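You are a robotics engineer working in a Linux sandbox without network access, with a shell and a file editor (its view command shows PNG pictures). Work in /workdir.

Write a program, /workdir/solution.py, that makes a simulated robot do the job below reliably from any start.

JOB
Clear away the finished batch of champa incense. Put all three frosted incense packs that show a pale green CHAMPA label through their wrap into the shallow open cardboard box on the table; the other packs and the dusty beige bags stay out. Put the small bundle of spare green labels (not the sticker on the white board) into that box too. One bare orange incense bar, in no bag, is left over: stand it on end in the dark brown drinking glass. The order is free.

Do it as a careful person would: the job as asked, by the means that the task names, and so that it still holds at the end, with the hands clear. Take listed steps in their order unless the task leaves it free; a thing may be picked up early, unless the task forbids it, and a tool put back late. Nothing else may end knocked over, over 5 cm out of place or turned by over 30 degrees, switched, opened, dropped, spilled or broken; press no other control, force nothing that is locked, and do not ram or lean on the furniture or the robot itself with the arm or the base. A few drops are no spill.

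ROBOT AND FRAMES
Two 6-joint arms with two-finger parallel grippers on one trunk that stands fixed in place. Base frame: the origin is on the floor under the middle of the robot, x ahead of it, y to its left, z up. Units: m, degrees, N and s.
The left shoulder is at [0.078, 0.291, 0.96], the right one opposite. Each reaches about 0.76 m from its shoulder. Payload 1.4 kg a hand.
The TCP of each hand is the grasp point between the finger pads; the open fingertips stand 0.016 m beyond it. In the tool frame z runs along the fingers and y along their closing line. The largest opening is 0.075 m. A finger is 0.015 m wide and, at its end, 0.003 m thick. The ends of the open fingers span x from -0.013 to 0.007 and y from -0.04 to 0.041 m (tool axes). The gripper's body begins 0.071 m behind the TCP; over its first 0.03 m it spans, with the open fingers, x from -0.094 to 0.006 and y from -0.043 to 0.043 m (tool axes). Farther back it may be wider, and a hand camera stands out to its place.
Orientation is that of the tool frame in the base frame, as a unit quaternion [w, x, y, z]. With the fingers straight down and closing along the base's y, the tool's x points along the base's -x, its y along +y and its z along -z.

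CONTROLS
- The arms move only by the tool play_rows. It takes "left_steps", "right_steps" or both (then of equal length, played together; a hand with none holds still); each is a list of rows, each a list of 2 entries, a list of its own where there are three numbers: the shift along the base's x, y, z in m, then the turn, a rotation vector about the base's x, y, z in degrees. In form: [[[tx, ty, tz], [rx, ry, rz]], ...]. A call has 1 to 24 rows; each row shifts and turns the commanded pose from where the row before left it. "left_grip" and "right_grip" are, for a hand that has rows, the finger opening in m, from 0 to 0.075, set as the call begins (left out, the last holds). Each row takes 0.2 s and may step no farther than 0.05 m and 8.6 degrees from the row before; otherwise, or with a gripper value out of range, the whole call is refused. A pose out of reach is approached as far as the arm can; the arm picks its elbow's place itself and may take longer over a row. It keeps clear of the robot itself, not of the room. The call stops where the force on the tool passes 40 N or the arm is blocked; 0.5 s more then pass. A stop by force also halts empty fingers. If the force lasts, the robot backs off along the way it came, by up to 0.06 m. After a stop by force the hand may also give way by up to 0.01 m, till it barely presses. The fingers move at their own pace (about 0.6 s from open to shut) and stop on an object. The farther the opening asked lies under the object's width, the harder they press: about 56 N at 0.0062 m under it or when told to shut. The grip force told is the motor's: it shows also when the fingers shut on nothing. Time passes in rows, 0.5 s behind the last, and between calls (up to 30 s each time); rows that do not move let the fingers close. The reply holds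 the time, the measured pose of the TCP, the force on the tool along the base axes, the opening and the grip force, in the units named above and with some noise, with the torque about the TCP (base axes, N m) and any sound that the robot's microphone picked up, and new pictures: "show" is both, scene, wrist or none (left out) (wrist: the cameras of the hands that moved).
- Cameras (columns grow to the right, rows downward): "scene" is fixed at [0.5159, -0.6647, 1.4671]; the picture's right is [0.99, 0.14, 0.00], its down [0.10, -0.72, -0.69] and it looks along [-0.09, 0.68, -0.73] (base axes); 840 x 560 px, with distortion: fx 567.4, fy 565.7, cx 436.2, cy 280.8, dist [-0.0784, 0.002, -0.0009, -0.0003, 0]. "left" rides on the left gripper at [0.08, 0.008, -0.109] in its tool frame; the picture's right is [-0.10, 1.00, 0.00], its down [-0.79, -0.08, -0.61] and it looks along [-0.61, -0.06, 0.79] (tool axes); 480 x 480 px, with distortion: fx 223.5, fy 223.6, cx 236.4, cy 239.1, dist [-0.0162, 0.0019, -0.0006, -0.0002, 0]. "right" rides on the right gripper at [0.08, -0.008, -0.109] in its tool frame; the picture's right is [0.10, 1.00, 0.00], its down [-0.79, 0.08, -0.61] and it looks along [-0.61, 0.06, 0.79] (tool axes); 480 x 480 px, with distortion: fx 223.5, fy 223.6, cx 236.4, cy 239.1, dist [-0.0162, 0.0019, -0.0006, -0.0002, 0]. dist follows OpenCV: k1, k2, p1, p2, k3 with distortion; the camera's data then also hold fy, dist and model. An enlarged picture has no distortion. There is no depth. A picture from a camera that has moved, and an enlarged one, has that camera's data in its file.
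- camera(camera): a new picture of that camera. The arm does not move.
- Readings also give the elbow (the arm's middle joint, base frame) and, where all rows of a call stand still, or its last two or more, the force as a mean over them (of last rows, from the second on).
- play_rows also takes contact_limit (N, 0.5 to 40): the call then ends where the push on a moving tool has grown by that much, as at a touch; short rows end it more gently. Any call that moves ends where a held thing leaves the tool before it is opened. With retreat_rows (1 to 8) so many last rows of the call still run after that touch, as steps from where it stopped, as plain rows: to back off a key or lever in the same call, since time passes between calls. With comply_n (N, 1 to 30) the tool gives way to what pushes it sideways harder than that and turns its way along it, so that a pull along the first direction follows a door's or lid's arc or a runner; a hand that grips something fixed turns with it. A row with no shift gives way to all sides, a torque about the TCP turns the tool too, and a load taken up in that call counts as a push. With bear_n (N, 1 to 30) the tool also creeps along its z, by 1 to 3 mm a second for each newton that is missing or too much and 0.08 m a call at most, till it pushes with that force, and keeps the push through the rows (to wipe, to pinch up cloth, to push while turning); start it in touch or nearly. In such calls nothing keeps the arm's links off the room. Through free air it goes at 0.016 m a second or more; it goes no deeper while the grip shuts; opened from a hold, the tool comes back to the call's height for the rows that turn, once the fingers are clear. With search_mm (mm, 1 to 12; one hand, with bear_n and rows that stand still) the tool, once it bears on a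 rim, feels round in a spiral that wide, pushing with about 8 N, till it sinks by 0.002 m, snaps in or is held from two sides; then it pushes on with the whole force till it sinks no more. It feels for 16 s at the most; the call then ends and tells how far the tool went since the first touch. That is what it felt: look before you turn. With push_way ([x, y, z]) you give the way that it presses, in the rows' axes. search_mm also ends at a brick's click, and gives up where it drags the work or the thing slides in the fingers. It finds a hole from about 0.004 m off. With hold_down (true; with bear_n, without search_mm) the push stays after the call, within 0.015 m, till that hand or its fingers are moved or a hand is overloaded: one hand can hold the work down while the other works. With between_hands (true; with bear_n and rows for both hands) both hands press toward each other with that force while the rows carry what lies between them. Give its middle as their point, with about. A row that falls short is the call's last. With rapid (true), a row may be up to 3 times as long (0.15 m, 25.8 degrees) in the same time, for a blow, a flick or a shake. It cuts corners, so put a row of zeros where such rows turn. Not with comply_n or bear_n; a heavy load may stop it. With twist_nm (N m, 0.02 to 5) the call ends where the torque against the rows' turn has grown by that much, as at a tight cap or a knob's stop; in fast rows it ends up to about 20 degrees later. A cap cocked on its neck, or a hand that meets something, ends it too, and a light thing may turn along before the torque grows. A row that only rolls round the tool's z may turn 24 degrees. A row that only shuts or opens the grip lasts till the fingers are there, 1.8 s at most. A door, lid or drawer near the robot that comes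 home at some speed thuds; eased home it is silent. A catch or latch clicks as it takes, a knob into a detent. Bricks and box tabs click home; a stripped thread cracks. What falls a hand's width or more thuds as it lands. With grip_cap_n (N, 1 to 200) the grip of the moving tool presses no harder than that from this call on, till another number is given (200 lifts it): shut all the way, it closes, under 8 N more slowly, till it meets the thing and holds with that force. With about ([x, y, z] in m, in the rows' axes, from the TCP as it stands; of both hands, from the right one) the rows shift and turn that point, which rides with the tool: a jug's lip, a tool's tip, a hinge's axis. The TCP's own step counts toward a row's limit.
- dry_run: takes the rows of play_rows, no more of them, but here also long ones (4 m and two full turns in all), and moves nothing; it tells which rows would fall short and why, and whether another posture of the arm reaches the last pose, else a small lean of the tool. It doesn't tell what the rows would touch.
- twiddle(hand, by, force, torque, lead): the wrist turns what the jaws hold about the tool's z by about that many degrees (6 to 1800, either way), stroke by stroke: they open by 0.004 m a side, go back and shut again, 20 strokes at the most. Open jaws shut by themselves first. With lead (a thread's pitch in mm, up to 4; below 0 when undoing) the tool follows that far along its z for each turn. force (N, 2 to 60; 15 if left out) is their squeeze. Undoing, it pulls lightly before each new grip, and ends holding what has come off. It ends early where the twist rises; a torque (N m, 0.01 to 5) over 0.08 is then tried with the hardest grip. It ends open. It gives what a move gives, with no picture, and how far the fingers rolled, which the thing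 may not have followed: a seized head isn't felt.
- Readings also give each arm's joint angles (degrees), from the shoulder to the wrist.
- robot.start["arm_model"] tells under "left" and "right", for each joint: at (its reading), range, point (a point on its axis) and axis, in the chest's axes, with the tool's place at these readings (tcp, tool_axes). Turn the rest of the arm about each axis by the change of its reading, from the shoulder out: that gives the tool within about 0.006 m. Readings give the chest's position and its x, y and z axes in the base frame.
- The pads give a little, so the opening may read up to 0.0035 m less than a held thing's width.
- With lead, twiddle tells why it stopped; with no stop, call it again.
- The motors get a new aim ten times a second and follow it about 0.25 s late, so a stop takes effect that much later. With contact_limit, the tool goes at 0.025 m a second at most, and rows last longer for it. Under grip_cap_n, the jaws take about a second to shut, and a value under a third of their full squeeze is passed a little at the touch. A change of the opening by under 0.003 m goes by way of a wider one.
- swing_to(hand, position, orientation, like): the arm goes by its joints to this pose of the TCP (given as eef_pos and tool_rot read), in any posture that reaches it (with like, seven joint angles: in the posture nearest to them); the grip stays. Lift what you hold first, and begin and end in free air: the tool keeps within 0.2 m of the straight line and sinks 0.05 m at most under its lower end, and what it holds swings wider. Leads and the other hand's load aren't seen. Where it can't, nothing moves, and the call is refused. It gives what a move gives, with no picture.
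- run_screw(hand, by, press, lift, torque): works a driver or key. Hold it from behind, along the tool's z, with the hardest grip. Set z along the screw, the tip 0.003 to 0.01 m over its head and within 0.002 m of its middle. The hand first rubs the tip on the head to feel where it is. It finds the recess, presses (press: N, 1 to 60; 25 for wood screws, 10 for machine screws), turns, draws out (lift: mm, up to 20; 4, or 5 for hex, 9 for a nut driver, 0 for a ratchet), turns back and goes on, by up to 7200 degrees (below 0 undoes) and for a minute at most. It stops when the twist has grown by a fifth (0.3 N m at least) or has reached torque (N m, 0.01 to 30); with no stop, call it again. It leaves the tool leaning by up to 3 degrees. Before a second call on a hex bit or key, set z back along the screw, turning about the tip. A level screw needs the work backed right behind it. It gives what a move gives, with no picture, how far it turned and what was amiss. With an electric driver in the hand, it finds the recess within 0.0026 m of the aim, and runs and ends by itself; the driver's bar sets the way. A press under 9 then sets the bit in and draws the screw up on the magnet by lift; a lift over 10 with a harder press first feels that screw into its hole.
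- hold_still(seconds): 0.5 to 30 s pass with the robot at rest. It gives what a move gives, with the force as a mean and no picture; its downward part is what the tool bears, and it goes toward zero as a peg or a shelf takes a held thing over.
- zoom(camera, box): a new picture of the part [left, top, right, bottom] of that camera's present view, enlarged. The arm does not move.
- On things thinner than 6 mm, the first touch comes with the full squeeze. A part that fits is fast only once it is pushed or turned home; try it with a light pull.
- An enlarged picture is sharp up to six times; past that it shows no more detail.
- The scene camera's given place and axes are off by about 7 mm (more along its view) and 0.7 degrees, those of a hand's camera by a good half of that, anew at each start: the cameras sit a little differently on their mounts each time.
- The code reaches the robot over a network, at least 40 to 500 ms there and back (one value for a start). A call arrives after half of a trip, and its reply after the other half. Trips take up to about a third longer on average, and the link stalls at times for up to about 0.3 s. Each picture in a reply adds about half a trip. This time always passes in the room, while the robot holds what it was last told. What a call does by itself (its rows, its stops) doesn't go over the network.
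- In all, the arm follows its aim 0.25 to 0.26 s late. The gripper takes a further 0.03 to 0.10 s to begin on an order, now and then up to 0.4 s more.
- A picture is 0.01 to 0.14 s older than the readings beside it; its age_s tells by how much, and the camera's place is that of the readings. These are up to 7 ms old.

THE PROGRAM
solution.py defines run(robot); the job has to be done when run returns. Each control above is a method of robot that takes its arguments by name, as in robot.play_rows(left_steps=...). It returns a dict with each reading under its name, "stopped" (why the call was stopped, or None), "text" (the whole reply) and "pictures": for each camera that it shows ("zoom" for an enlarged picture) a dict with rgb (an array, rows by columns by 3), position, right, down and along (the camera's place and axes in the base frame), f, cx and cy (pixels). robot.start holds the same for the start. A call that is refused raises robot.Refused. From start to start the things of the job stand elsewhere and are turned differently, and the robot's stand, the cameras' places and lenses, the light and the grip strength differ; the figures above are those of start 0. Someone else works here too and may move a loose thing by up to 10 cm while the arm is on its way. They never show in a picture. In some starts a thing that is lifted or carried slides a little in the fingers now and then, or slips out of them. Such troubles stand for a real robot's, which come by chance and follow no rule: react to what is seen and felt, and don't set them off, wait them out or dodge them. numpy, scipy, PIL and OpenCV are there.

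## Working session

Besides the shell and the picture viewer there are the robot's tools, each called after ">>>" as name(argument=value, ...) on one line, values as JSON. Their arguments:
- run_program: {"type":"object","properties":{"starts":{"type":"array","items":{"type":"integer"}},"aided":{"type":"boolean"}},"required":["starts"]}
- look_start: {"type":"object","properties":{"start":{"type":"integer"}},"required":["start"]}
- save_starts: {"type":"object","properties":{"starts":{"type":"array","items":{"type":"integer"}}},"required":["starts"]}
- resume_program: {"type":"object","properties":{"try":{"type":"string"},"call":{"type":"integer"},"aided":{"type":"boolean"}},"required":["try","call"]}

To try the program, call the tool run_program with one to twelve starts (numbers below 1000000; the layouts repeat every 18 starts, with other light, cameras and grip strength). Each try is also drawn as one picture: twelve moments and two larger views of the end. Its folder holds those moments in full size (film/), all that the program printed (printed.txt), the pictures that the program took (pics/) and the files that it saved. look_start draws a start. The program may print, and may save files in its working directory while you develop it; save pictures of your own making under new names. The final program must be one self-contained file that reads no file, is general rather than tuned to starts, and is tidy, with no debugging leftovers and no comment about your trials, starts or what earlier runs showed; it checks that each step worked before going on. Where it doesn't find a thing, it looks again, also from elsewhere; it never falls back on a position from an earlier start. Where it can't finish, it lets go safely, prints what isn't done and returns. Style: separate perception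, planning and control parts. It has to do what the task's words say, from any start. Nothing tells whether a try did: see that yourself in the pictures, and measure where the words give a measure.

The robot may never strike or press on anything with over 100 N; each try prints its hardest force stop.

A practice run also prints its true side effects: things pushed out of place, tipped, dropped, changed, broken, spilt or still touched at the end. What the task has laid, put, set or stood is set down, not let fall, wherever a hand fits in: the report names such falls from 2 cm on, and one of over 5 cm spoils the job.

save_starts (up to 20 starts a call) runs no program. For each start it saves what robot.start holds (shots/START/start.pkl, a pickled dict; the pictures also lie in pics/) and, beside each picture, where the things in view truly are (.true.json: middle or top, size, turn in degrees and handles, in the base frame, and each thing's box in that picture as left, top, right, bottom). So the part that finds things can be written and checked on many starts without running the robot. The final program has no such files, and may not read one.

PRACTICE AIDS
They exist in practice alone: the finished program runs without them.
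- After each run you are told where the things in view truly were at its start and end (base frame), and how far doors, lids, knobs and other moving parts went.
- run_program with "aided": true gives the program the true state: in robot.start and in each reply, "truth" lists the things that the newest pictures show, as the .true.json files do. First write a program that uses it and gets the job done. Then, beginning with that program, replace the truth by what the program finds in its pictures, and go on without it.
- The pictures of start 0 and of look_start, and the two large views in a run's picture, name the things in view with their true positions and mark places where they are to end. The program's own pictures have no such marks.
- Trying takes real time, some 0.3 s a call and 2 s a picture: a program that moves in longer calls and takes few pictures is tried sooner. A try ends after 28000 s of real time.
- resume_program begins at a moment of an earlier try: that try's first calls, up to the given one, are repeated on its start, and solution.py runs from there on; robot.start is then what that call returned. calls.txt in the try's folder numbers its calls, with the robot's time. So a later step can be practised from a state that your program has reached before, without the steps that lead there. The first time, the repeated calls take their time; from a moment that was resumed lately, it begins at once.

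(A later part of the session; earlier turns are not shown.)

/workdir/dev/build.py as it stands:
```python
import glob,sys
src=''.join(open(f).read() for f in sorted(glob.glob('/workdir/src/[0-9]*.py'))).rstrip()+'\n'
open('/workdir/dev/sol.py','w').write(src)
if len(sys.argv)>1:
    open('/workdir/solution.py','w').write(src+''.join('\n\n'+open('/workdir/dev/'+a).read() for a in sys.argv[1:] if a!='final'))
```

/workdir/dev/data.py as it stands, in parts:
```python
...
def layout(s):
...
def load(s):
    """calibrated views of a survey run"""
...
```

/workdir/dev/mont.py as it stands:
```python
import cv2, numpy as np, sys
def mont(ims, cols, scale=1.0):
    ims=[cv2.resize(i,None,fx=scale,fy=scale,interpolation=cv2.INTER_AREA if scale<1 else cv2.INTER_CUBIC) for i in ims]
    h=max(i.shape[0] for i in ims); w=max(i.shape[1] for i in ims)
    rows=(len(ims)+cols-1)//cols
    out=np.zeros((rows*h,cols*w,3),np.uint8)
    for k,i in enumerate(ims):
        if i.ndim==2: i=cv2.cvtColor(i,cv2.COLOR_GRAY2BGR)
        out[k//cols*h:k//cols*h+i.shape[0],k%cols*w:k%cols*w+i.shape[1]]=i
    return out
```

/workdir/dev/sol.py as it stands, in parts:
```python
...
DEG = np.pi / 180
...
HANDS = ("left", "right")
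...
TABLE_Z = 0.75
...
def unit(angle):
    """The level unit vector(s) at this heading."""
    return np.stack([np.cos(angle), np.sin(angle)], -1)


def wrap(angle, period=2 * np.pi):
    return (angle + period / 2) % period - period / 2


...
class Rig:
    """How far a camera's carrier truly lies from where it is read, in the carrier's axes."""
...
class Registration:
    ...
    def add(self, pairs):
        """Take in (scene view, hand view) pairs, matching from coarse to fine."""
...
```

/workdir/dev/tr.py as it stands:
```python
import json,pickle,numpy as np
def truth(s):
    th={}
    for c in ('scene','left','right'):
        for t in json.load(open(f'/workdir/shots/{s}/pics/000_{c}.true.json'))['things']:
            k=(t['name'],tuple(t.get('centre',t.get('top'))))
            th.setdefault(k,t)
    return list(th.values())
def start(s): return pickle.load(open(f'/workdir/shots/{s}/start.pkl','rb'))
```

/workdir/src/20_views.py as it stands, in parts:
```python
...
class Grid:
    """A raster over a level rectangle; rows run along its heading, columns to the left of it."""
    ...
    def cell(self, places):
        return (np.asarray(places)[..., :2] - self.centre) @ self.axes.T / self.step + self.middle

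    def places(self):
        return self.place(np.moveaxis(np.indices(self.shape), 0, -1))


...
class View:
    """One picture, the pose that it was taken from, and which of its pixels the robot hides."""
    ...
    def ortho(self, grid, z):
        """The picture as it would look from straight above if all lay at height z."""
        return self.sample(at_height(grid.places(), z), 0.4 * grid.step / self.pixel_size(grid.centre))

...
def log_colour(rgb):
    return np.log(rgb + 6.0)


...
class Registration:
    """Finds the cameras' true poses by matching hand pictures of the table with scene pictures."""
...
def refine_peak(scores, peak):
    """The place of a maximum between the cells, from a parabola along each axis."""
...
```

View /workdir/pics/a.png

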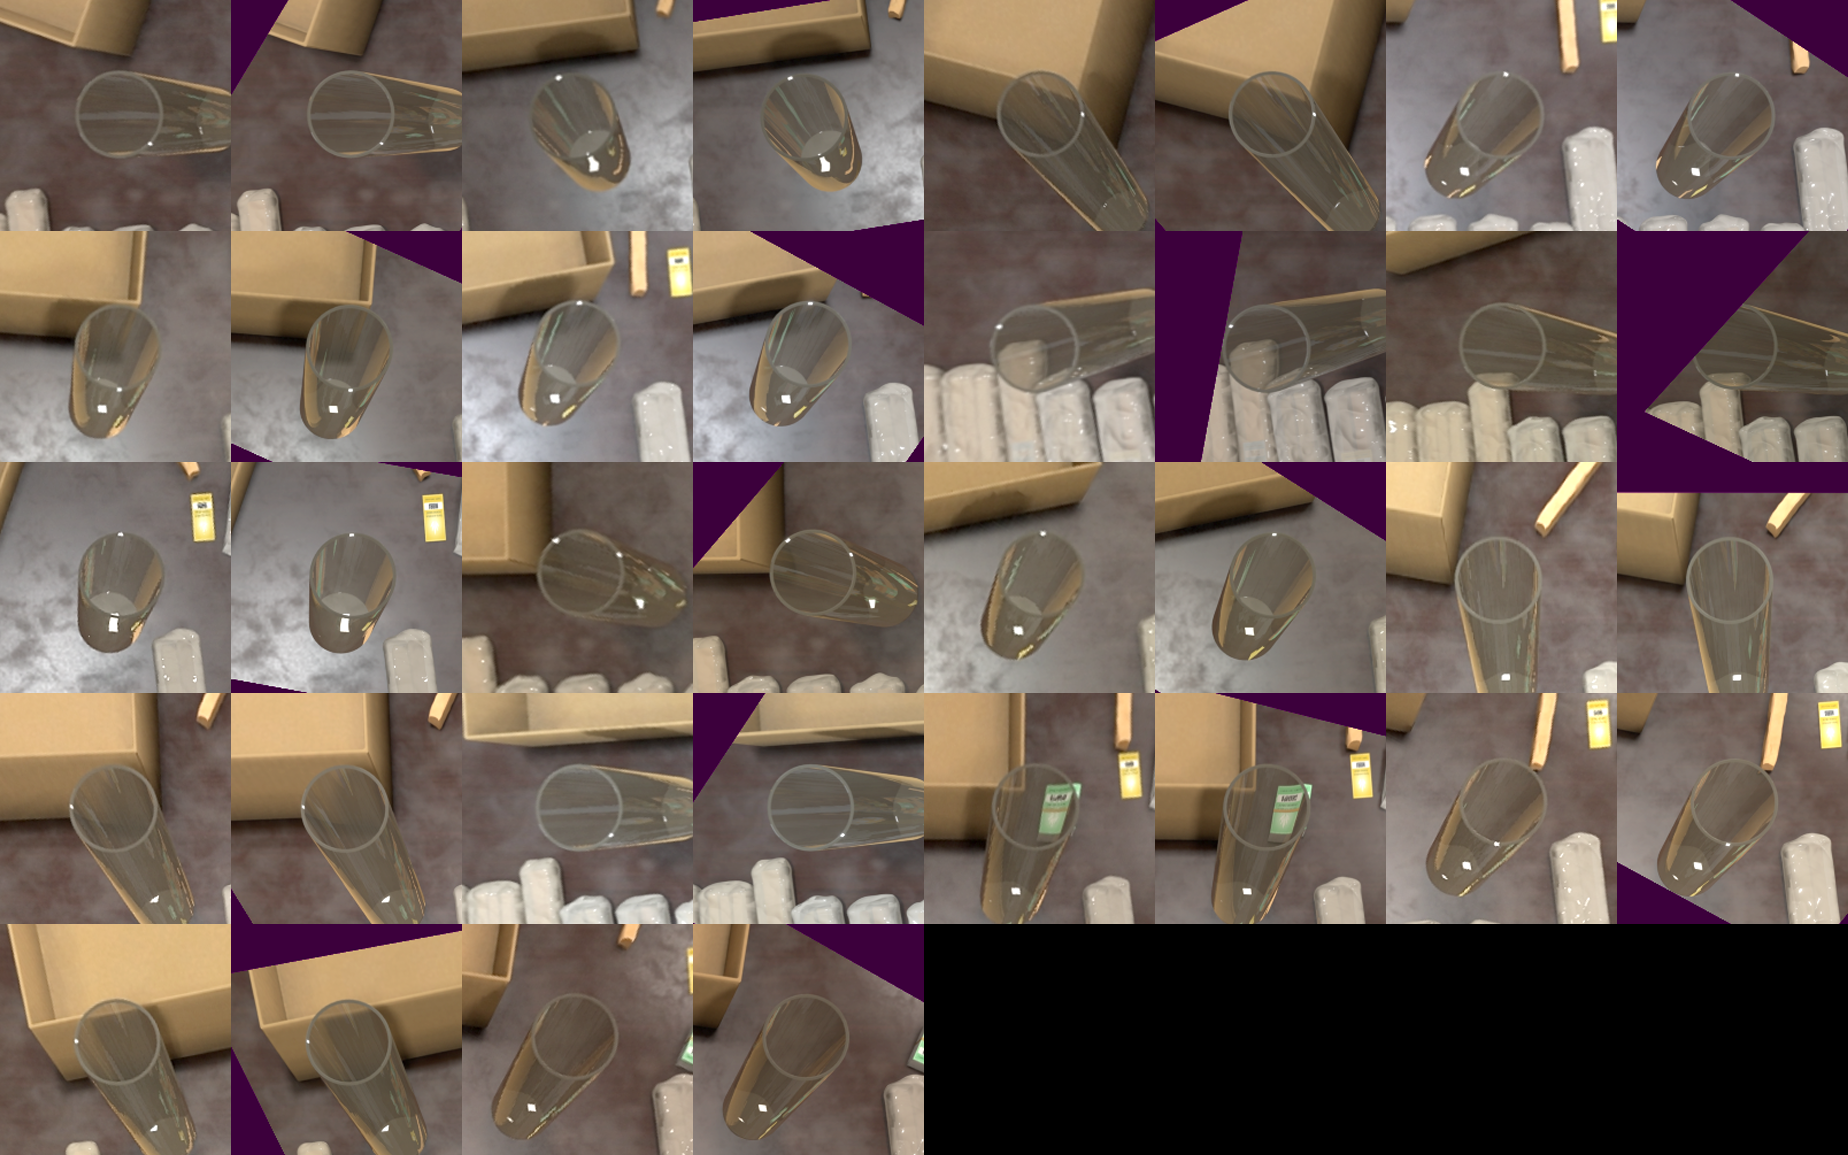

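View /workdir/pics/b.png

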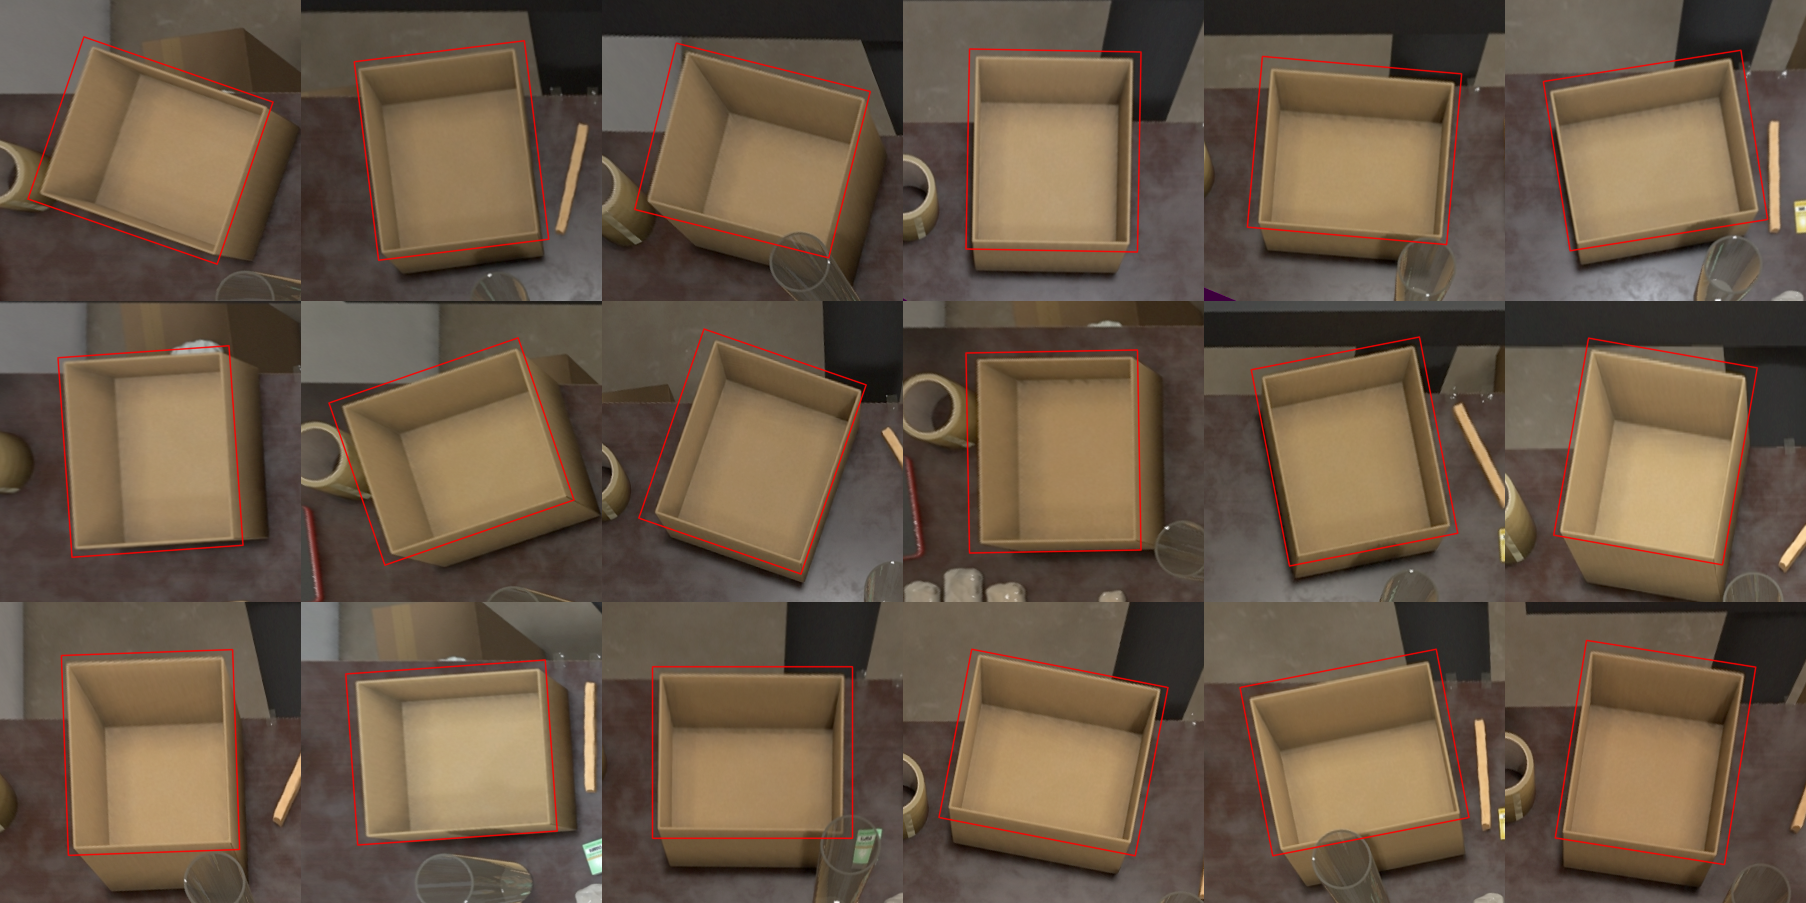

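```bash
cd /workdir/src; cat > 30_things.py <<'E'
# ======================================================================================
# Perception: finding the things
# ======================================================================================

@dataclass(frozen=True, eq=False)
class Thing:
    """A block-shaped thing lying flat; `heading` is that of its length."""
    kind: str
    centre: np.ndarray
    heading: float
    size: tuple                              # length, width, height
    score: float = 1.0
    foot: float = TABLE_Z

    @property
    def axes(self):
        return np.array([unit(self.heading), unit(self.heading + np.pi / 2)])

    def local(self, places):
        return (np.asarray(places)[..., :2] - self.centre) @ self.axes.T

    def outside(self, places):
        """How far places lie outside its outline (below zero: inside)."""
        excess = np.abs(self.local(places)) - np.array(self.size[:2]) / 2
        return np.linalg.norm(np.maximum(excess, 0), axis=-1) + np.minimum(excess.max(-1), 0)

    def spine(self, count=9):
        return self.centre + np.outer(np.linspace(-0.5, 0.5, count) * self.size[0], self.axes[0])

    def corners(self):
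        signs = np.array([(1, 1), (1, -1), (-1, -1), (-1, 1)])
        return self.centre + signs * np.array(self.size[:2]) / 2 @ self.axes


SIZES = {"pack": (0.183, 0.038, 0.014), "bar": (0.17, 0.014, 0.011), "bundle": (0.048, 0.034, 0.011),
         "box": (0.26, 0.22, 0.07), "glass": (0.075, 0.075, 0.125), "bowl": (0.094, 0.094, 0.041)}
BOX_WALL = 0.005
BOX_FLOOR = TABLE_Z + 0.004


class Strips:
    """Means of a feature over rectangles that lie at a fixed offset from every cell of a raster."""

    def __init__(self, features, seen, step, reach):
        self.step, self.pad = step, int(reach / step) + 2
        self.shape = tuple(n - 2 * self.pad for n in seen.shape)
        self.count = cv2.integral(seen)
        self.sums = {name: cv2.integral(values * seen) for name, values in features.items()}

    def mean(self, name, along, across):
        """NaN where less than half of the rectangle is seen."""
        (i0, i1), (j0, j1) = (self._span(*sorted(limits)) for limits in (along, across))
        rows, columns = self.shape

        def total(table):
            return (table[i1:i1 + rows, j1:j1 + columns] - table[i0:i0 + rows, j1:j1 + columns]
                    - table[i1:i1 + rows, j0:j0 + columns] + table[i0:i0 + rows, j0:j0 + columns])

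        count = total(self.count)
        enough = count > 0.5 * (i1 - i0) * (j1 - j0)
        return np.where(enough, total(self.sums[name]) / np.maximum(count, 1e-3), np.nan).astype(np.float32)

    def _span(self, low, high):
        first, last = (int(np.sign(v) * np.floor(abs(v) / self.step + 0.5)) for v in (low, high))
        return self.pad + first, self.pad + last + 1


def colour_features(rgb, seen, step):
    """Brightness without glints, three hues, and the dark lines that seams and outlines make."""
    logs = log_colour(rgb)
    red, green, blue = np.moveaxis(logs, -1, 0)

    def disc(diameter):
        return cv2.getStructuringElement(cv2.MORPH_ELLIPSE, (max(3, int(diameter / step) | 1),) * 2)

    light = logs.mean(2)
    calm = cv2.morphologyEx(light, cv2.MORPH_OPEN, disc(0.005))
    seam = np.clip(cv2.dilate(np.where(seen, calm, 0), disc(0.007)) - light - 0.03, 0, 0.12) / 0.12
    return {"light": light, "calm": calm, "green": green - red, "warm": red - blue,
            "orange": red + 1.5 * (red - blue), "seam": seam}


def average(parts, default):
    return np.mean([np.nan_to_num(part, nan=default) for part in parts], 0)


def pieces(half, count):
    limits = np.linspace(-half, half, count + 1)
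    return list(zip(limits, limits[1:]))


def bar_score(strips, size):
    """An orange strip, set off from both sides all along and from beyond its ends."""
    half, core = size[0] / 2, (-0.005, 0.005)
    parts = []
    for along in pieces(half - 0.004, 4):
        beside = np.fmax(*(strips.mean("orange", along, (s * 0.011, s * 0.016)) for s in (-1, 1)))
        parts.append(np.tanh(strips.mean("orange", along, core) - beside))
    ends = [np.tanh(0.6 * (strips.mean("orange", (s * (half - 0.012), s * half), core)
                           - strips.mean("orange", (s * (half + 0.001), s * (half + 0.013)), core)))
            for s in (-1, 1)]
    hue = np.clip(strips.mean("warm", (-half, half), core) / 0.5, 0, 1)
    return hue * (0.7 * average(parts, 0.4) + 0.3 * average(ends, 0.2))


def bundle_score(strips, size):
    """A patch that is greener and brighter than what lies on each of its four sides."""
    along, across = (-size[0] / 2, size[0] / 2), (-size[1] / 2, size[1] / 2)
    sides = [((s * (along[1] + 0.001), s * (along[1] + 0.009)), across) for s in (-1, 1)]
    sides += [(along, (s * (across[1] + 0.001), s * (across[1] + 0.009))) for s in (-1, 1)]

    def tone(*where):
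        return (2.0 * strips.mean("green", *where) + 0.25 * strips.mean("light", *where)
                - 0.3 * strips.mean("warm", *where))

    inside = tone(along, across)
    contrasts = np.array([np.nan_to_num(np.tanh(inside - tone(*side)), nan=0.2) for side in sides])
    return (0.6 * contrasts.mean(0) + 0.4 * contrasts.min(0)
            + np.clip(strips.mean("green", along, across), -0.3, 0.15))


def box_score(strips, size):
    """A thin light line of cardboard all round."""
    parts = []
    for axis, sign in itertools.product((0, 1), (-1, 1)):
        middle = size[axis] / 2 - 0.002
        for piece in pieces(size[1 - axis] / 2 - 0.01, 3):
            def line(name, offset):
                band = (sign * (middle + offset),) * 2
                return strips.mean(name, *((band, piece) if axis == 0 else (piece, band)))

            rim = line("light", 0)
            ridge = np.tanh((rim - line("light", 0.006)) / 0.2) + np.tanh((rim - line("light", -0.006)) / 0.2)
            parts.append(ridge / 2 * np.clip(line("warm", 0) / 0.45, 0, 1))
    return average(parts, 0.25)


def label_contrast(strips, size):
    """How much greener a pack's greenest label-sized part is than the rest of it."""
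    half, across = size[0] / 2 - 0.006, (0.004 - size[1] / 2, size[1] / 2 - 0.004)
    best = np.full(strips.shape, -1, np.float32)
    for middle in np.arange(-0.048, 0.049, 0.008):
        label = np.fmin(*(strips.mean("green", (middle - 0.02, middle + 0.02), (0, a)) for a in across))
        rest = np.fmax(strips.mean("green", (-half, middle - 0.028), across),
                       strips.mean("green", (middle + 0.028, half), across))
        best = np.fmax(best, label - rest)
    return best


def wrap_score(strips, size):
    """A light, colourless strip with a seam or an outline along both sides and a step at its ends."""
    half, side = size[0] / 2, size[1] / 2
    core = (0.006 - side, side - 0.006)
    lines = [strips.mean("seam", along, (s * side,) * 2) for along in pieces(half - 0.01, 2) for s in (-1, 1)]
    ends = [np.tanh((strips.mean("calm", (s * (half - 0.012), s * (half - 0.001)), core)
                     - strips.mean("calm", (s * half, s * (half + 0.01)), core)) / 0.4) for s in (-1, 1)]
    rough = strips.mean("seam", (0.01 - half, half - 0.01), (0.004 - side, side - 0.004))
    tinted = np.clip(strips.mean("warm", (-half, half), core) - 0.25, 0, 1)
    return 0.6 * average(lines, 0.3) + 0.4 * average(ends, 0.2) - 0.8 * rough - 2 * tinted


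def pack_score(strips, size):
    return wrap_score(strips, size) + np.clip(label_contrast(strips, size) / 0.05, 0, 1) - 1


@dataclass(frozen=True)
class Model:
    """How a kind of thing is looked for."""
    score: callable
    level: float                             # the height above its foot at which its outline is true
    coarse_step: float
    coarse_turn: float
    least: float                             # the least score that counts as found
    widths: tuple = ()


MODELS = {"bar": Model(bar_score, 0.0055, 0.003, 4 * DEG, 0.45),
          "bundle": Model(bundle_score, 0.007, 0.003, 15 * DEG, 0.3),
          "box": Model(box_score, 0.07, 0.003, 2 * DEG, 0.4),
          "pack": Model(pack_score, 0.009, 0.002, 2 * DEG, 0.3, (0.034, 0.037, 0.04, 0.043))}


def scan(view, kind, centre, span, step, headings, widths, foot, keep=1):
    """The best poses of a thing whose middle lies within `span` (x, y) round `centre`."""
    model, (length, _, height) = MODELS[kind], SIZES[kind]
    reach = length / 2 + 0.016
    source = Grid(centre, np.array(span) + 2 * np.hypot(reach, max(widths) / 2 + 0.016), step)
    rgb, seen = view.ortho(source, foot + model.level)
    features = colour_features(rgb, seen, step)
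    found = []
    for heading in headings:
        turned = np.abs([unit(heading), unit(heading + np.pi / 2)]) @ span
        grid = Grid(centre, turned + 2 * (reach + 3 * step), step, heading)
        cells = np.ascontiguousarray(source.cell(grid.places())[..., ::-1], np.float32)

        def resampled(values):
            return cv2.remap(values.astype(np.float32), cells, None, cv2.INTER_LINEAR)

        strips = Strips({name: resampled(values) for name, values in features.items()},
                        (resampled(seen) > 0.99).astype(np.float32), step, reach)
        for width in widths:
            scores = np.nan_to_num(model.score(strips, (length, width)), nan=-1)
            peaks = np.argwhere((scores == ndimage.maximum_filter(scores, 7)) & (scores > 0))
            for peak in sorted(map(tuple, peaks), key=lambda p: -scores[p])[:2 * keep]:
                place = grid.place(refine_peak(scores, peak) + strips.pad)
                if (np.abs(place - centre) <= np.array(span) / 2).all():
                    found.append(Thing(kind, place, wrap(heading, np.pi), (length, width, height),
                                       float(scores[peak]), foot))
    return distinct(found)[:keep]


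def distinct(things):
    """The best-scoring things that do not lie on one another, best first."""
    kept = []
    for thing in sorted(things, key=lambda t: -t.score):
        if all((other.outside(thing.spine()) < 0.3 * thing.size[1]).mean() < 0.3 for other in kept):
            kept.append(thing)
    return kept


def refit(view, thing, shift=0.012, swing=4 * DEG):
    """The thing's exact pose near where it is believed to be, or None if it is not there."""
    model = MODELS[thing.kind]
    fine_turn = model.coarse_turn / 4
    swing = max(swing, model.coarse_turn)
    step = 0.0015 if thing.kind == "box" else 0.001
    best = scan(view, thing.kind, thing.centre, (2 * shift, 2 * shift), step,
                thing.heading + np.arange(-swing, swing + 1e-6, fine_turn),
                model.widths or thing.size[1:2], thing.foot)
    return best[0] if best and best[0].score > model.least else None


def search(view, kind, area, keep):
    """Rough poses of the likeliest things of a kind anywhere in an area."""
    model, (x0, x1, y0, y1) = MODELS[kind], area
    return scan(view, kind, np.array([x0 + x1, y0 + y1]) / 2, (x1 - x0, y1 - y0), model.coarse_step,
                np.arange(0, np.pi, model.coarse_turn), model.widths[::2] or SIZES[kind][1:2], TABLE_Z, keep)


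E
cd ../dev; python build.py; cat > t6.py <<'E'
from data import *
import sys
kind=sys.argv[1]
for s in range(18,36):
    V=load(s); D=layout(s); t=time.time()
    C=search(V['scene'],kind,(0.2,0.8,-0.45,0.4),6 if kind=='pack' else 3); t1=time.time()-t
    T=D['packs'] if kind=='pack' else [D[kind]]
    out=[]
    for c in C:
        k=np.argmin([np.linalg.norm(c.centre-x[0]) for x in T]); x=T[k]
        r=refit(V['packs' if kind=='pack' else 'scene'],c)
        if np.linalg.norm(c.centre-x[0])<0.02:
            out.append(f'[{c.score:.2f} '+(f'{r.score:.2f} {(r.centre-x[0])*1000} {np.degrees(wrap(r.heading-x[1],np.pi)):.1f} w{r.size[1]*1000:.0f}]' if r else 'None]'))
        else: out.append(f'x{c.score:.2f}/{r.score if r else 0:.2f}@{c.centre[0]:.2f},{c.centre[1]:.2f}')
    print(s,'%.1f %.1f'%(t1,time.time()-t-t1),*out,flush=True)
E
(python t6.py bar; python t6.py box) > /tmp/o1 2>&1 & python t6.py bundle; wait; cat /tmp/o1
```

```text
18 0.3 0.0 [0.67 0.81 [-0.8  2.6] -0.3 w34] x0.23/0.00@0.47,0.19 x0.23/0.00@0.32,0.09
19 0.3 0.0 [0.54 0.62 [ 0.3 -2.6] -1.0 w34] x0.26/0.30@0.42,0.19 x0.23/0.00@0.24,0.23
20 0.3 0.1 [0.62 0.75 [ 0.4 -2.2] -1.0 w34] x0.32/0.38@0.29,0.13 x0.26/0.31@0.42,0.24
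21 0.3 0.0 [0.79 0.88 [-0.7  1.3] 1.2 w34] x0.36/0.45@0.29,0.12 x0.25/0.00@0.47,0.25
22 0.3 0.1 [0.76 0.88 [-0.8  3.6] -1.2 w34] x0.22/0.00@0.37,0.25 x0.14/0.00@0.41,0.16
23 0.3 0.0 [0.77 0.86 [-5.4  0.6] 1.5 w34] x0.31/0.36@0.27,0.11 x0.26/0.00@0.46,0.19
24 0.3 0.1 [0.71 0.86 [ 4.2 -1.3] -0.3 w34] x0.25/0.00@0.42,0.19 x0.24/0.32@0.21,-0.17
25 0.3 0.1 [0.57 0.68 [ 0.7 -1.9] -0.5 w34] x0.31/0.35@0.22,0.39 x0.25/0.30@0.42,0.19
26 0.3 0.0 [0.73 0.85 [-2.1  5. ] -1.2 w34] x0.29/0.35@0.28,0.23 x0.28/0.34@0.24,0.23
27 0.3 0.0 [0.43 0.54 [-5.7  0.3] -1.0 w34] x0.21/0.00@0.42,0.19 x0.19/0.00@0.37,0.08
28 0.3 0.0 [0.73 0.86 [-5.1  1.7] 1.2 w34] x0.22/0.00@0.37,0.24 x0.13/0.00@0.41,0.16
29 0.3 0.0 [0.72 0.82 [-0.7 -2. ] 2.0 w34] x0.25/0.00@0.42,0.24 x0.18/0.00@0.46,0.16
30 0.3 0.1 [0.70 0.83 [-1.9 -1.7] 1.0 w34] x0.24/0.00@0.46,0.19 x0.14/0.00@0.51,0.11
31 0.3 0.0 [0.63 0.78 [-0.8 -1.4] 0.7 w34] x0.26/0.33@0.42,0.19 x0.17/0.00@0.46,0.11
32 0.3 0.0 [0.34 0.43 [  1.2 -10.9] 4.3 w34] x0.20/0.00@0.42,0.24 x0.15/0.00@0.63,-0.41
33 0.3 0.1 [0.77 0.90 [-6.8  4. ] -1.5 w34] x0.22/0.00@0.46,0.20 x0.15/0.00@0.57,0.37
34 0.3 0.1 [0.77 0.86 [-2.  -2.7] 1.2 w34] x0.24/0.00@0.42,0.24 x0.14/0.00@0.46,0.16
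35 0.3 0.0 [0.60 0.77 [-5.8 -0.4] 1.5 w34] x0.18/0.00@0.41,0.19 x0.12/0.00@0.52,0.36
18 1.3 0.2 [0.86 0.89 [-1.1  2. ] 0.0 w14] x0.47/0.54@0.22,0.36 x0.27/0.00@0.70,0.21
19 1.2 0.2 [0.86 0.89 [-1.4 -4.1] 0.0 w14] x0.45/0.51@0.67,0.36 x0.36/0.00@0.68,0.38
20 1.2 0.1 [0.84 0.87 [0.  1.9] -0.0 w14] x0.22/0.00@0.40,-0.45 x0.19/0.00@0.62,0.32
21 1.2 0.1 [0.82 0.87 [-1.1  0.8] -1.0 w14] x0.28/0.00@0.75,0.39 x0.28/0.00@0.29,-0.09
22 1.2 0.1 [0.79 0.85 [0.3 2.4] 0.0 w14] x0.35/0.00@0.62,0.38 x0.29/0.00@0.48,-0.08
23 1.2 0.1 [0.85 0.88 [-2.7 -2. ] 0.0 w14] x0.35/0.00@0.69,0.39 x0.34/0.00@0.75,0.38
24 1.2 0.1 [0.83 0.88 [-0.1 -1.8] 0.0 w14] x0.24/0.00@0.61,-0.18 x0.23/0.00@0.61,0.27
25 1.2 0.1 [0.83 0.88 [1.  1.2] -1.0 w14] x0.32/0.00@0.22,0.35 x0.25/0.00@0.65,0.20
26 1.2 0.1 [0.85 0.89 [-1.1  6.4] 0.0 w14] x0.36/0.00@0.75,0.39 x0.26/0.00@0.48,-0.42
27 1.2 0.1 [0.85 0.87 [-4. -0.] 0.0 w14] x0.27/0.00@0.22,0.36 x0.21/0.00@0.37,-0.44
28 1.2 0.1 [0.81 0.85 [-2.8  1.7] 0.0 w14] x0.35/0.00@0.61,0.38 x0.32/0.00@0.42,0.11
29 1.2 0.1 [0.76 0.82 [-0.8 -4.1] 0.0 w14] x0.38/0.00@0.70,0.39 x0.27/0.00@0.56,-0.07
30 1.3 0.1 [0.82 0.85 [-4.7 -1.8] -0.0 w14] x0.29/0.00@0.48,0.04 x0.24/0.00@0.48,0.06
31 1.2 0.1 [0.87 0.89 [ 0.  -0.4] 0.0 w14] x0.25/0.00@0.22,0.34 x0.22/0.00@0.65,0.19
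32 1.2 0.1 [0.76 0.80 [-4.5 -1.8] -1.0 w14] x0.44/0.48@0.71,0.39 x0.31/0.00@0.74,0.38
33 1.2 0.1 [0.82 0.87 [-7.   3.5] -1.0 w14] x0.39/0.00@0.75,0.35 x0.38/0.47@0.70,0.40
34 1.3 0.1 [0.83 0.87 [ 1.3 -2.3] 0.0 w14] x0.30/0.00@0.63,-0.44 x0.25/0.00@0.37,-0.26
35 1.2 0.1 [0.83 0.86 [-4.1 -2.8] 0.0 w14] x0.36/0.00@0.71,0.35 x0.35/0.00@0.64,0.39
18 5.7 0.3 [0.60 0.86 [-0.4  4.1] -0.5 w220] x0.29/0.00@0.74,0.37 x0.28/0.00@0.28,-0.41
19 5.6 0.2 [0.67 0.85 [ 0.7 -4.7] 0.5 w220] x0.37/0.00@0.78,0.33
20 5.3 0.3 [0.40 0.67 [-0.5  5.2] -1.0 w220] x0.27/0.00@0.80,0.36 x0.27/0.00@0.76,-0.45
21 5.5 0.2 [0.70 0.92 [ 0.1 -1.2] -0.0 w220] x0.26/0.00@0.62,-0.44
22 6.3 0.3 [0.43 0.78 [3.7 3.2] 0.5 w220] x0.37/0.00@0.78,0.37 x0.34/0.00@0.45,-0.39
23 5.6 0.3 x0.46/0.49@0.50,-0.18 x0.30/0.00@0.78,0.39 x0.26/0.00@0.45,0.08
24 6.0 0.3 [0.64 0.68 [-1.1 -2.9] -0.5 w220] x0.27/0.00@0.66,0.37 x0.27/0.00@0.45,0.20
25 6.9 0.3 [0.40 0.76 [-0.2  4.4] -0.5 w220] x0.29/0.00@0.74,0.32 x0.26/0.00@0.73,-0.09
26 6.0 0.3 [0.45 0.76 [0.8 8.6] -0.5 w220] x0.35/0.00@0.79,0.23 x0.30/0.00@0.62,-0.40
27 5.9 0.4 x0.47/0.44@0.44,-0.24 x0.30/0.00@0.69,-0.25 x0.26/0.00@0.77,0.39
28 5.8 0.2 [0.46 0.79 [0.2 2.7] 0.5 w220] x0.26/0.00@0.71,-0.43
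29 6.4 0.3 [0.50 0.77 [ 4.  -3.4] 0.0 w220] x0.31/0.00@0.79,0.39 x0.23/0.00@0.80,-0.35
30 7.7 0.4 [0.56 0.81 [ 0.5 -2.6] 0.5 w220] x0.26/0.00@0.77,-0.18 x0.25/0.00@0.80,0.32
31 7.2 0.2 [0.52 0.73 [0.5 2.7] 0.0 w220] x0.28/0.00@0.67,0.37
32 7.7 0.3 [0.55 0.83 [ 0.1 -1.9] -0.5 w220] x0.38/0.00@0.78,0.39 x0.34/0.00@0.58,-0.38
33 6.0 0.3 [0.67 0.90 [-5.5  1.1] 0.0 w220] x0.33/0.00@0.78,0.35 x0.32/0.00@0.47,-0.01
34 9.2 0.4 x0.39/0.46@0.48,-0.11 x0.34/0.00@0.77,0.39 x0.29/0.00@0.73,-0.22
35 6.2 0.2 [0.44 0.84 [ 1.1 -2.5] 0.5 w220] x0.41/0.43@0.74,0.39
```

```bash
cd /workdir/dev; sed -i 's/for s in range(18,36):/for s in range(int(sys.argv[2]),int(sys.argv[3])):/' t6.py; python t6.py pack 18 27 > /tmp/o1 2>&1 & python t6.py pack 27 36 >/tmp/o2; wait; cat /tmp/o1 /tmp/o2
```

```text
18 24.7 1.3 [0.91 0.92 [-1.4  2.1] 0.0 w40] [0.85 0.91 [-1.   0.4] 0.5 w37] x0.68/0.00@0.79,-0.22 [0.62 0.76 [0.  2.6] 0.5 w43] x0.34/0.00@0.70,0.11 x0.32/0.00@0.42,0.36
19 25.6 1.3 [0.83 0.86 [ 2.7 -3.4] -0.5 w40] [0.65 0.78 [ 1.4 -2.3] 1.0 w37] [0.64 0.78 [ 3.5 -1.4] 1.0 w43] x0.55/0.00@0.74,-0.23 x0.41/0.00@0.24,0.28 x0.37/0.32@0.41,-0.03
20 26.4 1.4 [0.93 0.91 [5.1 2.6] -1.0 w40] [0.82 0.89 [ 3.5 -0.7] -0.5 w37] [0.68 0.81 [ 7.5 -0.2] -0.0 w43] x0.68/0.00@0.74,-0.18 x0.54/0.00@0.76,-0.28 x0.42/0.00@0.76,-0.23
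21 26.0 1.4 [0.90 0.92 [2.3 1.8] -0.5 w40] [0.65 0.79 [0.9 3.1] 1.0 w37] [0.62 0.74 [2.7 3.1] 1.0 w43] x0.42/0.00@0.55,0.37 x0.39/0.42@0.29,0.18 x0.35/0.00@0.66,0.15
22 26.4 1.4 [0.91 0.92 [3.8 2.9] -0.0 w40] [0.66 0.79 [1.9 3.9] 1.5 w37] [0.59 0.75 [3.8 3.7] 1.0 w43] x0.39/0.00@0.58,0.16 x0.39/0.00@0.45,0.37 x0.30/0.00@0.23,0.21
23 25.6 1.4 [0.90 0.92 [ 0.1 -2. ] 0.5 w40] [0.68 0.76 [-2.6 -0.9] 2.0 w37] [0.62 0.75 [-1.  -1.3] 1.5 w43] x0.40/0.00@0.54,0.31 x0.35/0.00@0.29,0.17 x0.32/0.00@0.68,0.11
24 28.5 1.3 [0.72 0.87 [ 1.  -1.2] -0.5 w37] [0.70 0.78 [ 0.2 -0.1] 0.5 w37] [0.59 0.71 [1.4 0.7] 1.0 w43] x0.57/0.00@0.80,-0.22 x0.48/0.00@0.77,-0.34 x0.39/0.34@0.23,0.09
25 24.4 1.2 [0.74 0.88 [ 4.3 -0.8] -1.0 w37] [0.70 0.80 [ 2.2 -0.8] 0.5 w34] [0.63 0.76 [ 4.2 -0.2] -0.0 w43] x0.59/0.00@0.74,-0.23 x0.33/0.00@0.42,0.39 x0.32/0.00@0.61,0.10
26 24.7 1.3 [0.91 0.92 [2.7 5.8] -1.0 w40] [0.75 0.78 [1.8 5.8] 1.0 w37] [0.67 0.83 [2.8 6.6] 0.5 w43] x0.39/0.00@0.54,0.37 x0.37/0.00@0.79,0.31 x0.37/0.40@0.40,0.14
27 25.0 1.4 [0.90 0.66 [-1.3 -0.2] 0.5 w40] [0.84 0.83 [-4.3 -1.1] 1.0 w37] [0.60 0.72 [-3.  -0.3] 0.5 w43] x0.56/0.00@0.74,-0.22 x0.41/0.00@0.60,0.10 x0.34/0.00@0.22,0.23
28 25.0 1.4 [0.91 0.93 [0.3 1.9] -0.5 w37] [0.71 0.79 [-1.5  1.7] 1.0 w37] [0.64 0.78 [0.  2.3] 1.0 w43] x0.39/0.00@0.44,0.37 x0.34/0.00@0.59,0.16 x0.31/0.00@0.69,-0.17
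29 25.8 1.4 [0.91 0.91 [ 3.8 -3.9] -0.0 w40] [0.68 0.72 [ 1.4 -3.4] 1.0 w37] [0.64 0.79 [ 4.1 -2.7] 1.0 w43] x0.44/0.00@0.66,0.16 x0.33/0.00@0.74,0.21 x0.32/0.00@0.70,-0.01
30 26.3 1.4 [0.82 0.90 [ 1.9 -2.4] -0.0 w40] [0.67 0.68 [-8.3 -1.6] 1.0 w34] [0.63 0.68 [ 2.1 -0.7] 1.0 w43] x0.58/0.00@0.79,-0.23 x0.33/0.00@0.40,0.40 x0.32/0.00@0.72,0.11
31 25.8 1.3 [0.72 0.86 [ 1.9 -1.7] -0.5 w37] [0.69 0.80 [ 0.1 -1.7] 1.0 w34] x0.66/0.00@0.74,-0.22 [0.61 0.76 [ 1.4 -1.3] 0.5 w43] x0.36/0.00@0.74,0.10 x0.34/0.00@0.31,0.39
32 25.6 1.9 [0.91 0.91 [ 2.1 -0.9] -0.5 w40] [0.68 0.77 [0.8 0.2] 1.0 w37] [0.63 0.77 [3.1 0.3] 0.5 w43] x0.37/0.00@0.50,0.36 x0.33/0.00@0.70,0.05 x0.33/0.00@0.66,-0.22
33 28.7 1.3 [0.86 0.92 [-3.6  4.6] -0.5 w40] [0.63 0.74 [-4.7  6. ] 1.0 w37] [0.60 0.72 [-3.2  6.2] 0.5 w43] x0.41/0.00@0.54,0.32 x0.35/0.00@0.68,0.10 x0.34/0.00@0.43,0.39
34 24.0 1.3 [0.86 0.91 [ 3.8 -4. ] -0.0 w40] [0.66 0.79 [ 4.6 -3.3] 1.0 w43] [0.64 0.70 [ 1.8 -2. ] 1.0 w37] x0.39/0.00@0.64,0.05 x0.38/0.00@0.57,0.17 x0.35/0.00@0.66,-0.03
35 23.6 1.4 [0.92 0.91 [-1.1 -1.5] -0.0 w40] [0.63 0.70 [-2.8 -0.1] 1.5 w37] [0.61 0.72 [-1.2 -0.1] 1.0 w43] x0.41/0.00@0.49,0.31 x0.36/0.00@0.38,0.38 x0.33/0.00@0.44,0.35
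```

```bash
cd /workdir/dev; cat > t7.py <<'E'
from data import *
np.set_printoptions(precision=2)
def stat(v,c,a,l,w,z=0.759):
    g=Grid(c,(l,w),0.001,a); rgb,seen=v.ortho(g,z); F=colour_features(rgb,seen,0.001)
    if seen.mean()<0.6: return np.full(3,np.nan)
    return np.array([np.median(F[k][seen]) for k in('light','green','warm')])
for s in list(range(18,36))+[0,1,7,13,14,15]:
    D=layout(s)
    if s>=18: V=load(s); v=V['scene']; w=V['left0']
    else:
        st=tr.start(s); rigs={n:Rig() for n in('scene',)+HANDS}; v=View(st['pictures']['scene'],'scene',rigs['scene'],st); vs=[View(st['pictures'][h],h,rigs[h],st) for h in HANDS]; Registration(rigs).add([(v,x) for x in vs]); w=vs[0]
    p=D['packs'][1]; u=unit(p[1]); sh=D['shift']
    print(s,'lab',stat(v,p[0]+0.042*u,p[1],0.036,0.024),'body',stat(v,p[0]-0.03*u,p[1],0.07,0.024),'beigelab',stat(v,sh+[0.84,-0.23],0,0.02,0.012),'beige',stat(v,sh+[0.79,-0.23],0,0.04,0.016),'bun',stat(v,*D['bundle'][:2],0.04,0.028),stat(w,*D['bundle'][:2],0.04,0.028),'wlab',stat(w,p[0]+0.042*u,p[1],0.036,0.024))
E
python t7.py
```

```text
18 lab [5.05 0.02 0.03] body [ 5.05 -0.06  0.12] beigelab [ 4.71 -0.07  0.18] beige [ 4.86 -0.11  0.26] bun [ 5.09  0.19 -0.04] [5.14 0.06 0.09] wlab [ 4.97 -0.05  0.14]
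19 lab [4.87 0.04 0.03] body [ 4.86 -0.05  0.12] beigelab [nan nan nan] beige [ 4.76 -0.12  0.3 ] bun [ 5.01  0.16 -0.03] [ 5.42  0.1  -0.03] wlab [5.24 0.04 0.  ]
20 lab [4.95 0.03 0.03] body [ 4.95 -0.06  0.12] beigelab [ 4.69 -0.06  0.17] beige [ 4.78 -0.11  0.26] bun [ 5.02  0.2  -0.05] [5.31 0.03 0.08] wlab [nan nan nan]
21 lab [ 5.12  0.04 -0.02] body [ 5.14 -0.04  0.06] beigelab [nan nan nan] beige [nan nan nan] bun [ 5.2   0.2  -0.08] [ 5.47  0.11 -0.07] wlab [ 5.26  0.05 -0.06]
22 lab [5.08 0.02 0.06] body [ 5.11 -0.06  0.14] beigelab [nan nan nan] beige [nan nan nan] bun [ 5.15  0.19 -0.01] [5.49 0.01 0.01] wlab [ 5.06 -0.02  0.07]
23 lab [ 5.16  0.05 -0.02] body [ 5.18 -0.03  0.06] beigelab [nan nan nan] beige [nan nan nan] bun [ 5.19  0.19 -0.08] [ 5.34  0.16 -0.08] wlab [ 5.21  0.07 -0.04]
24 lab [ 5.11  0.04 -0.01] body [ 5.1  -0.05  0.08] beigelab [ 4.88 -0.02  0.08] beige [ 4.96 -0.1   0.24] bun [ 5.17  0.21 -0.08] [ 5.32  0.16 -0.04] wlab [5.19 0.03 0.  ]
25 lab [5.02 0.03 0.06] body [ 5.01 -0.05  0.15] beigelab [ 4.76 -0.04  0.19] beige [ 4.87 -0.1   0.3 ] bun [ 5.13  0.19 -0.01] [5.37 0.04 0.07] wlab [ 5.03 -0.02  0.12]
26 lab [4.97 0.02 0.05] body [ 4.98 -0.06  0.13] beigelab [nan nan nan] beige [nan nan nan] bun [ 5.08  0.18 -0.02] [ 5.41  0.11 -0.  ] wlab [5.22 0.03 0.04]
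27 lab [4.99 0.   0.13] body [ 4.98 -0.08  0.22] beigelab [ 4.52 -0.12  0.31] beige [ 4.78 -0.13  0.35] bun [5.15 0.11 0.06] [5.42 0.03 0.13] wlab [ 5.18 -0.04  0.19]
28 lab [5.01 0.01 0.1 ] body [ 5.03 -0.07  0.18] beigelab [nan nan nan] beige [ 4.82 -0.08  0.25] bun [5.02 0.18 0.03] [5.48 0.04 0.  ] wlab [5.2  0.02 0.04]
29 lab [5.26 0.04 0.02] body [ 5.26 -0.04  0.1 ] beigelab [nan nan nan] beige [ 5.16 -0.1   0.26] bun [ 5.34  0.19 -0.05] [ 5.28  0.11 -0.04] wlab [5.04 0.05 0.01]
30 lab [5.14 0.01 0.06] body [ 5.14 -0.08  0.15] beigelab [nan nan nan] beige [ 5.02 -0.13  0.31] bun [ 5.24  0.18 -0.01] [ 5.31  0.18 -0.06] wlab [ 5.14  0.05 -0.02]
31 lab [ 5.28  0.08 -0.07] body [ 5.27 -0.01  0.02] beigelab [ 4.98 -0.01  0.07] beige [ 5.1  -0.04  0.14] bun [ 5.32  0.22 -0.13] [ 5.45  0.17 -0.08] wlab [ 5.35  0.08 -0.06]
32 lab [4.96 0.   0.09] body [ 4.98 -0.08  0.17] beigelab [nan nan nan] beige [nan nan nan] bun [4.46 0.03 0.19] [nan nan nan] wlab [4.98 0.01 0.05]
33 lab [ 5.1  -0.02  0.11] body [ 5.14 -0.09  0.18] beigelab [nan nan nan] beige [nan nan nan] bun [5.12 0.15 0.04] [5.42 0.1  0.01] wlab [5.29 0.01 0.06]
34 lab [5.1  0.01 0.08] body [ 5.11 -0.07  0.16] beigelab [nan nan nan] beige [ 4.99 -0.11  0.29] bun [5.18 0.19 0.01] [5.56 0.   0.01] wlab [ 5.2  -0.02  0.13]
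35 lab [ 4.92 -0.04  0.15] body [ 4.94 -0.12  0.23] beigelab [nan nan nan] beige [nan nan nan] bun [5.   0.12 0.08] [5.26 0.1  0.05] wlab [ 5.11 -0.01  0.1 ]
0 lab [ 4.6   0.03 -0.02] body [ 4.63 -0.04  0.05] beigelab [ 4.32 -0.08  0.15] beige [ 4.5  -0.09  0.18] bun [ 4.73  0.21 -0.09] [ 5.35  0.19 -0.13] wlab [ 5.2   0.09 -0.11]
1 lab [ 4.93 -0.01  0.14] body [ 4.9  -0.09  0.22] beigelab [ 4.56 -0.12  0.32] beige [ 4.75 -0.14  0.36] bun [5.03 0.16 0.06] [5.42 0.09 0.01] wlab [5.17 0.02 0.06]
7 lab [ 5.11 -0.05  0.16] body [ 5.1  -0.1   0.21] beigelab [ 4.95 -0.1   0.26] beige [ 5.   -0.17  0.41] bun [5.51 0.   0.06] [5.39 0.06 0.04] wlab [ 5.1  -0.01  0.09]
13 lab [5.1  0.02 0.02] body [ 5.09 -0.04  0.07] beigelab [nan nan nan] beige [ 5.01 -0.11  0.26] bun [ 5.22  0.18 -0.05] [ 5.16  0.17 -0.01] wlab [5.05 0.   0.05]
14 lab [4.99 0.03 0.02] body [ 4.97 -0.02  0.07] beigelab [ 4.77 -0.02  0.12] beige [ 4.86 -0.09  0.26] bun [ 5.09  0.2  -0.04] [ 5.2   0.21 -0.06] wlab [ 5.12  0.04 -0.01]
15 lab [ 5.1  -0.02  0.13] body [ 5.15 -0.1   0.21] beigelab [ 4.76 -0.13  0.32] beige [ 5.   -0.14  0.35] bun [5.15 0.15 0.07] [5.31 0.06 0.09] wlab [ 5.16 -0.03  0.14]
```

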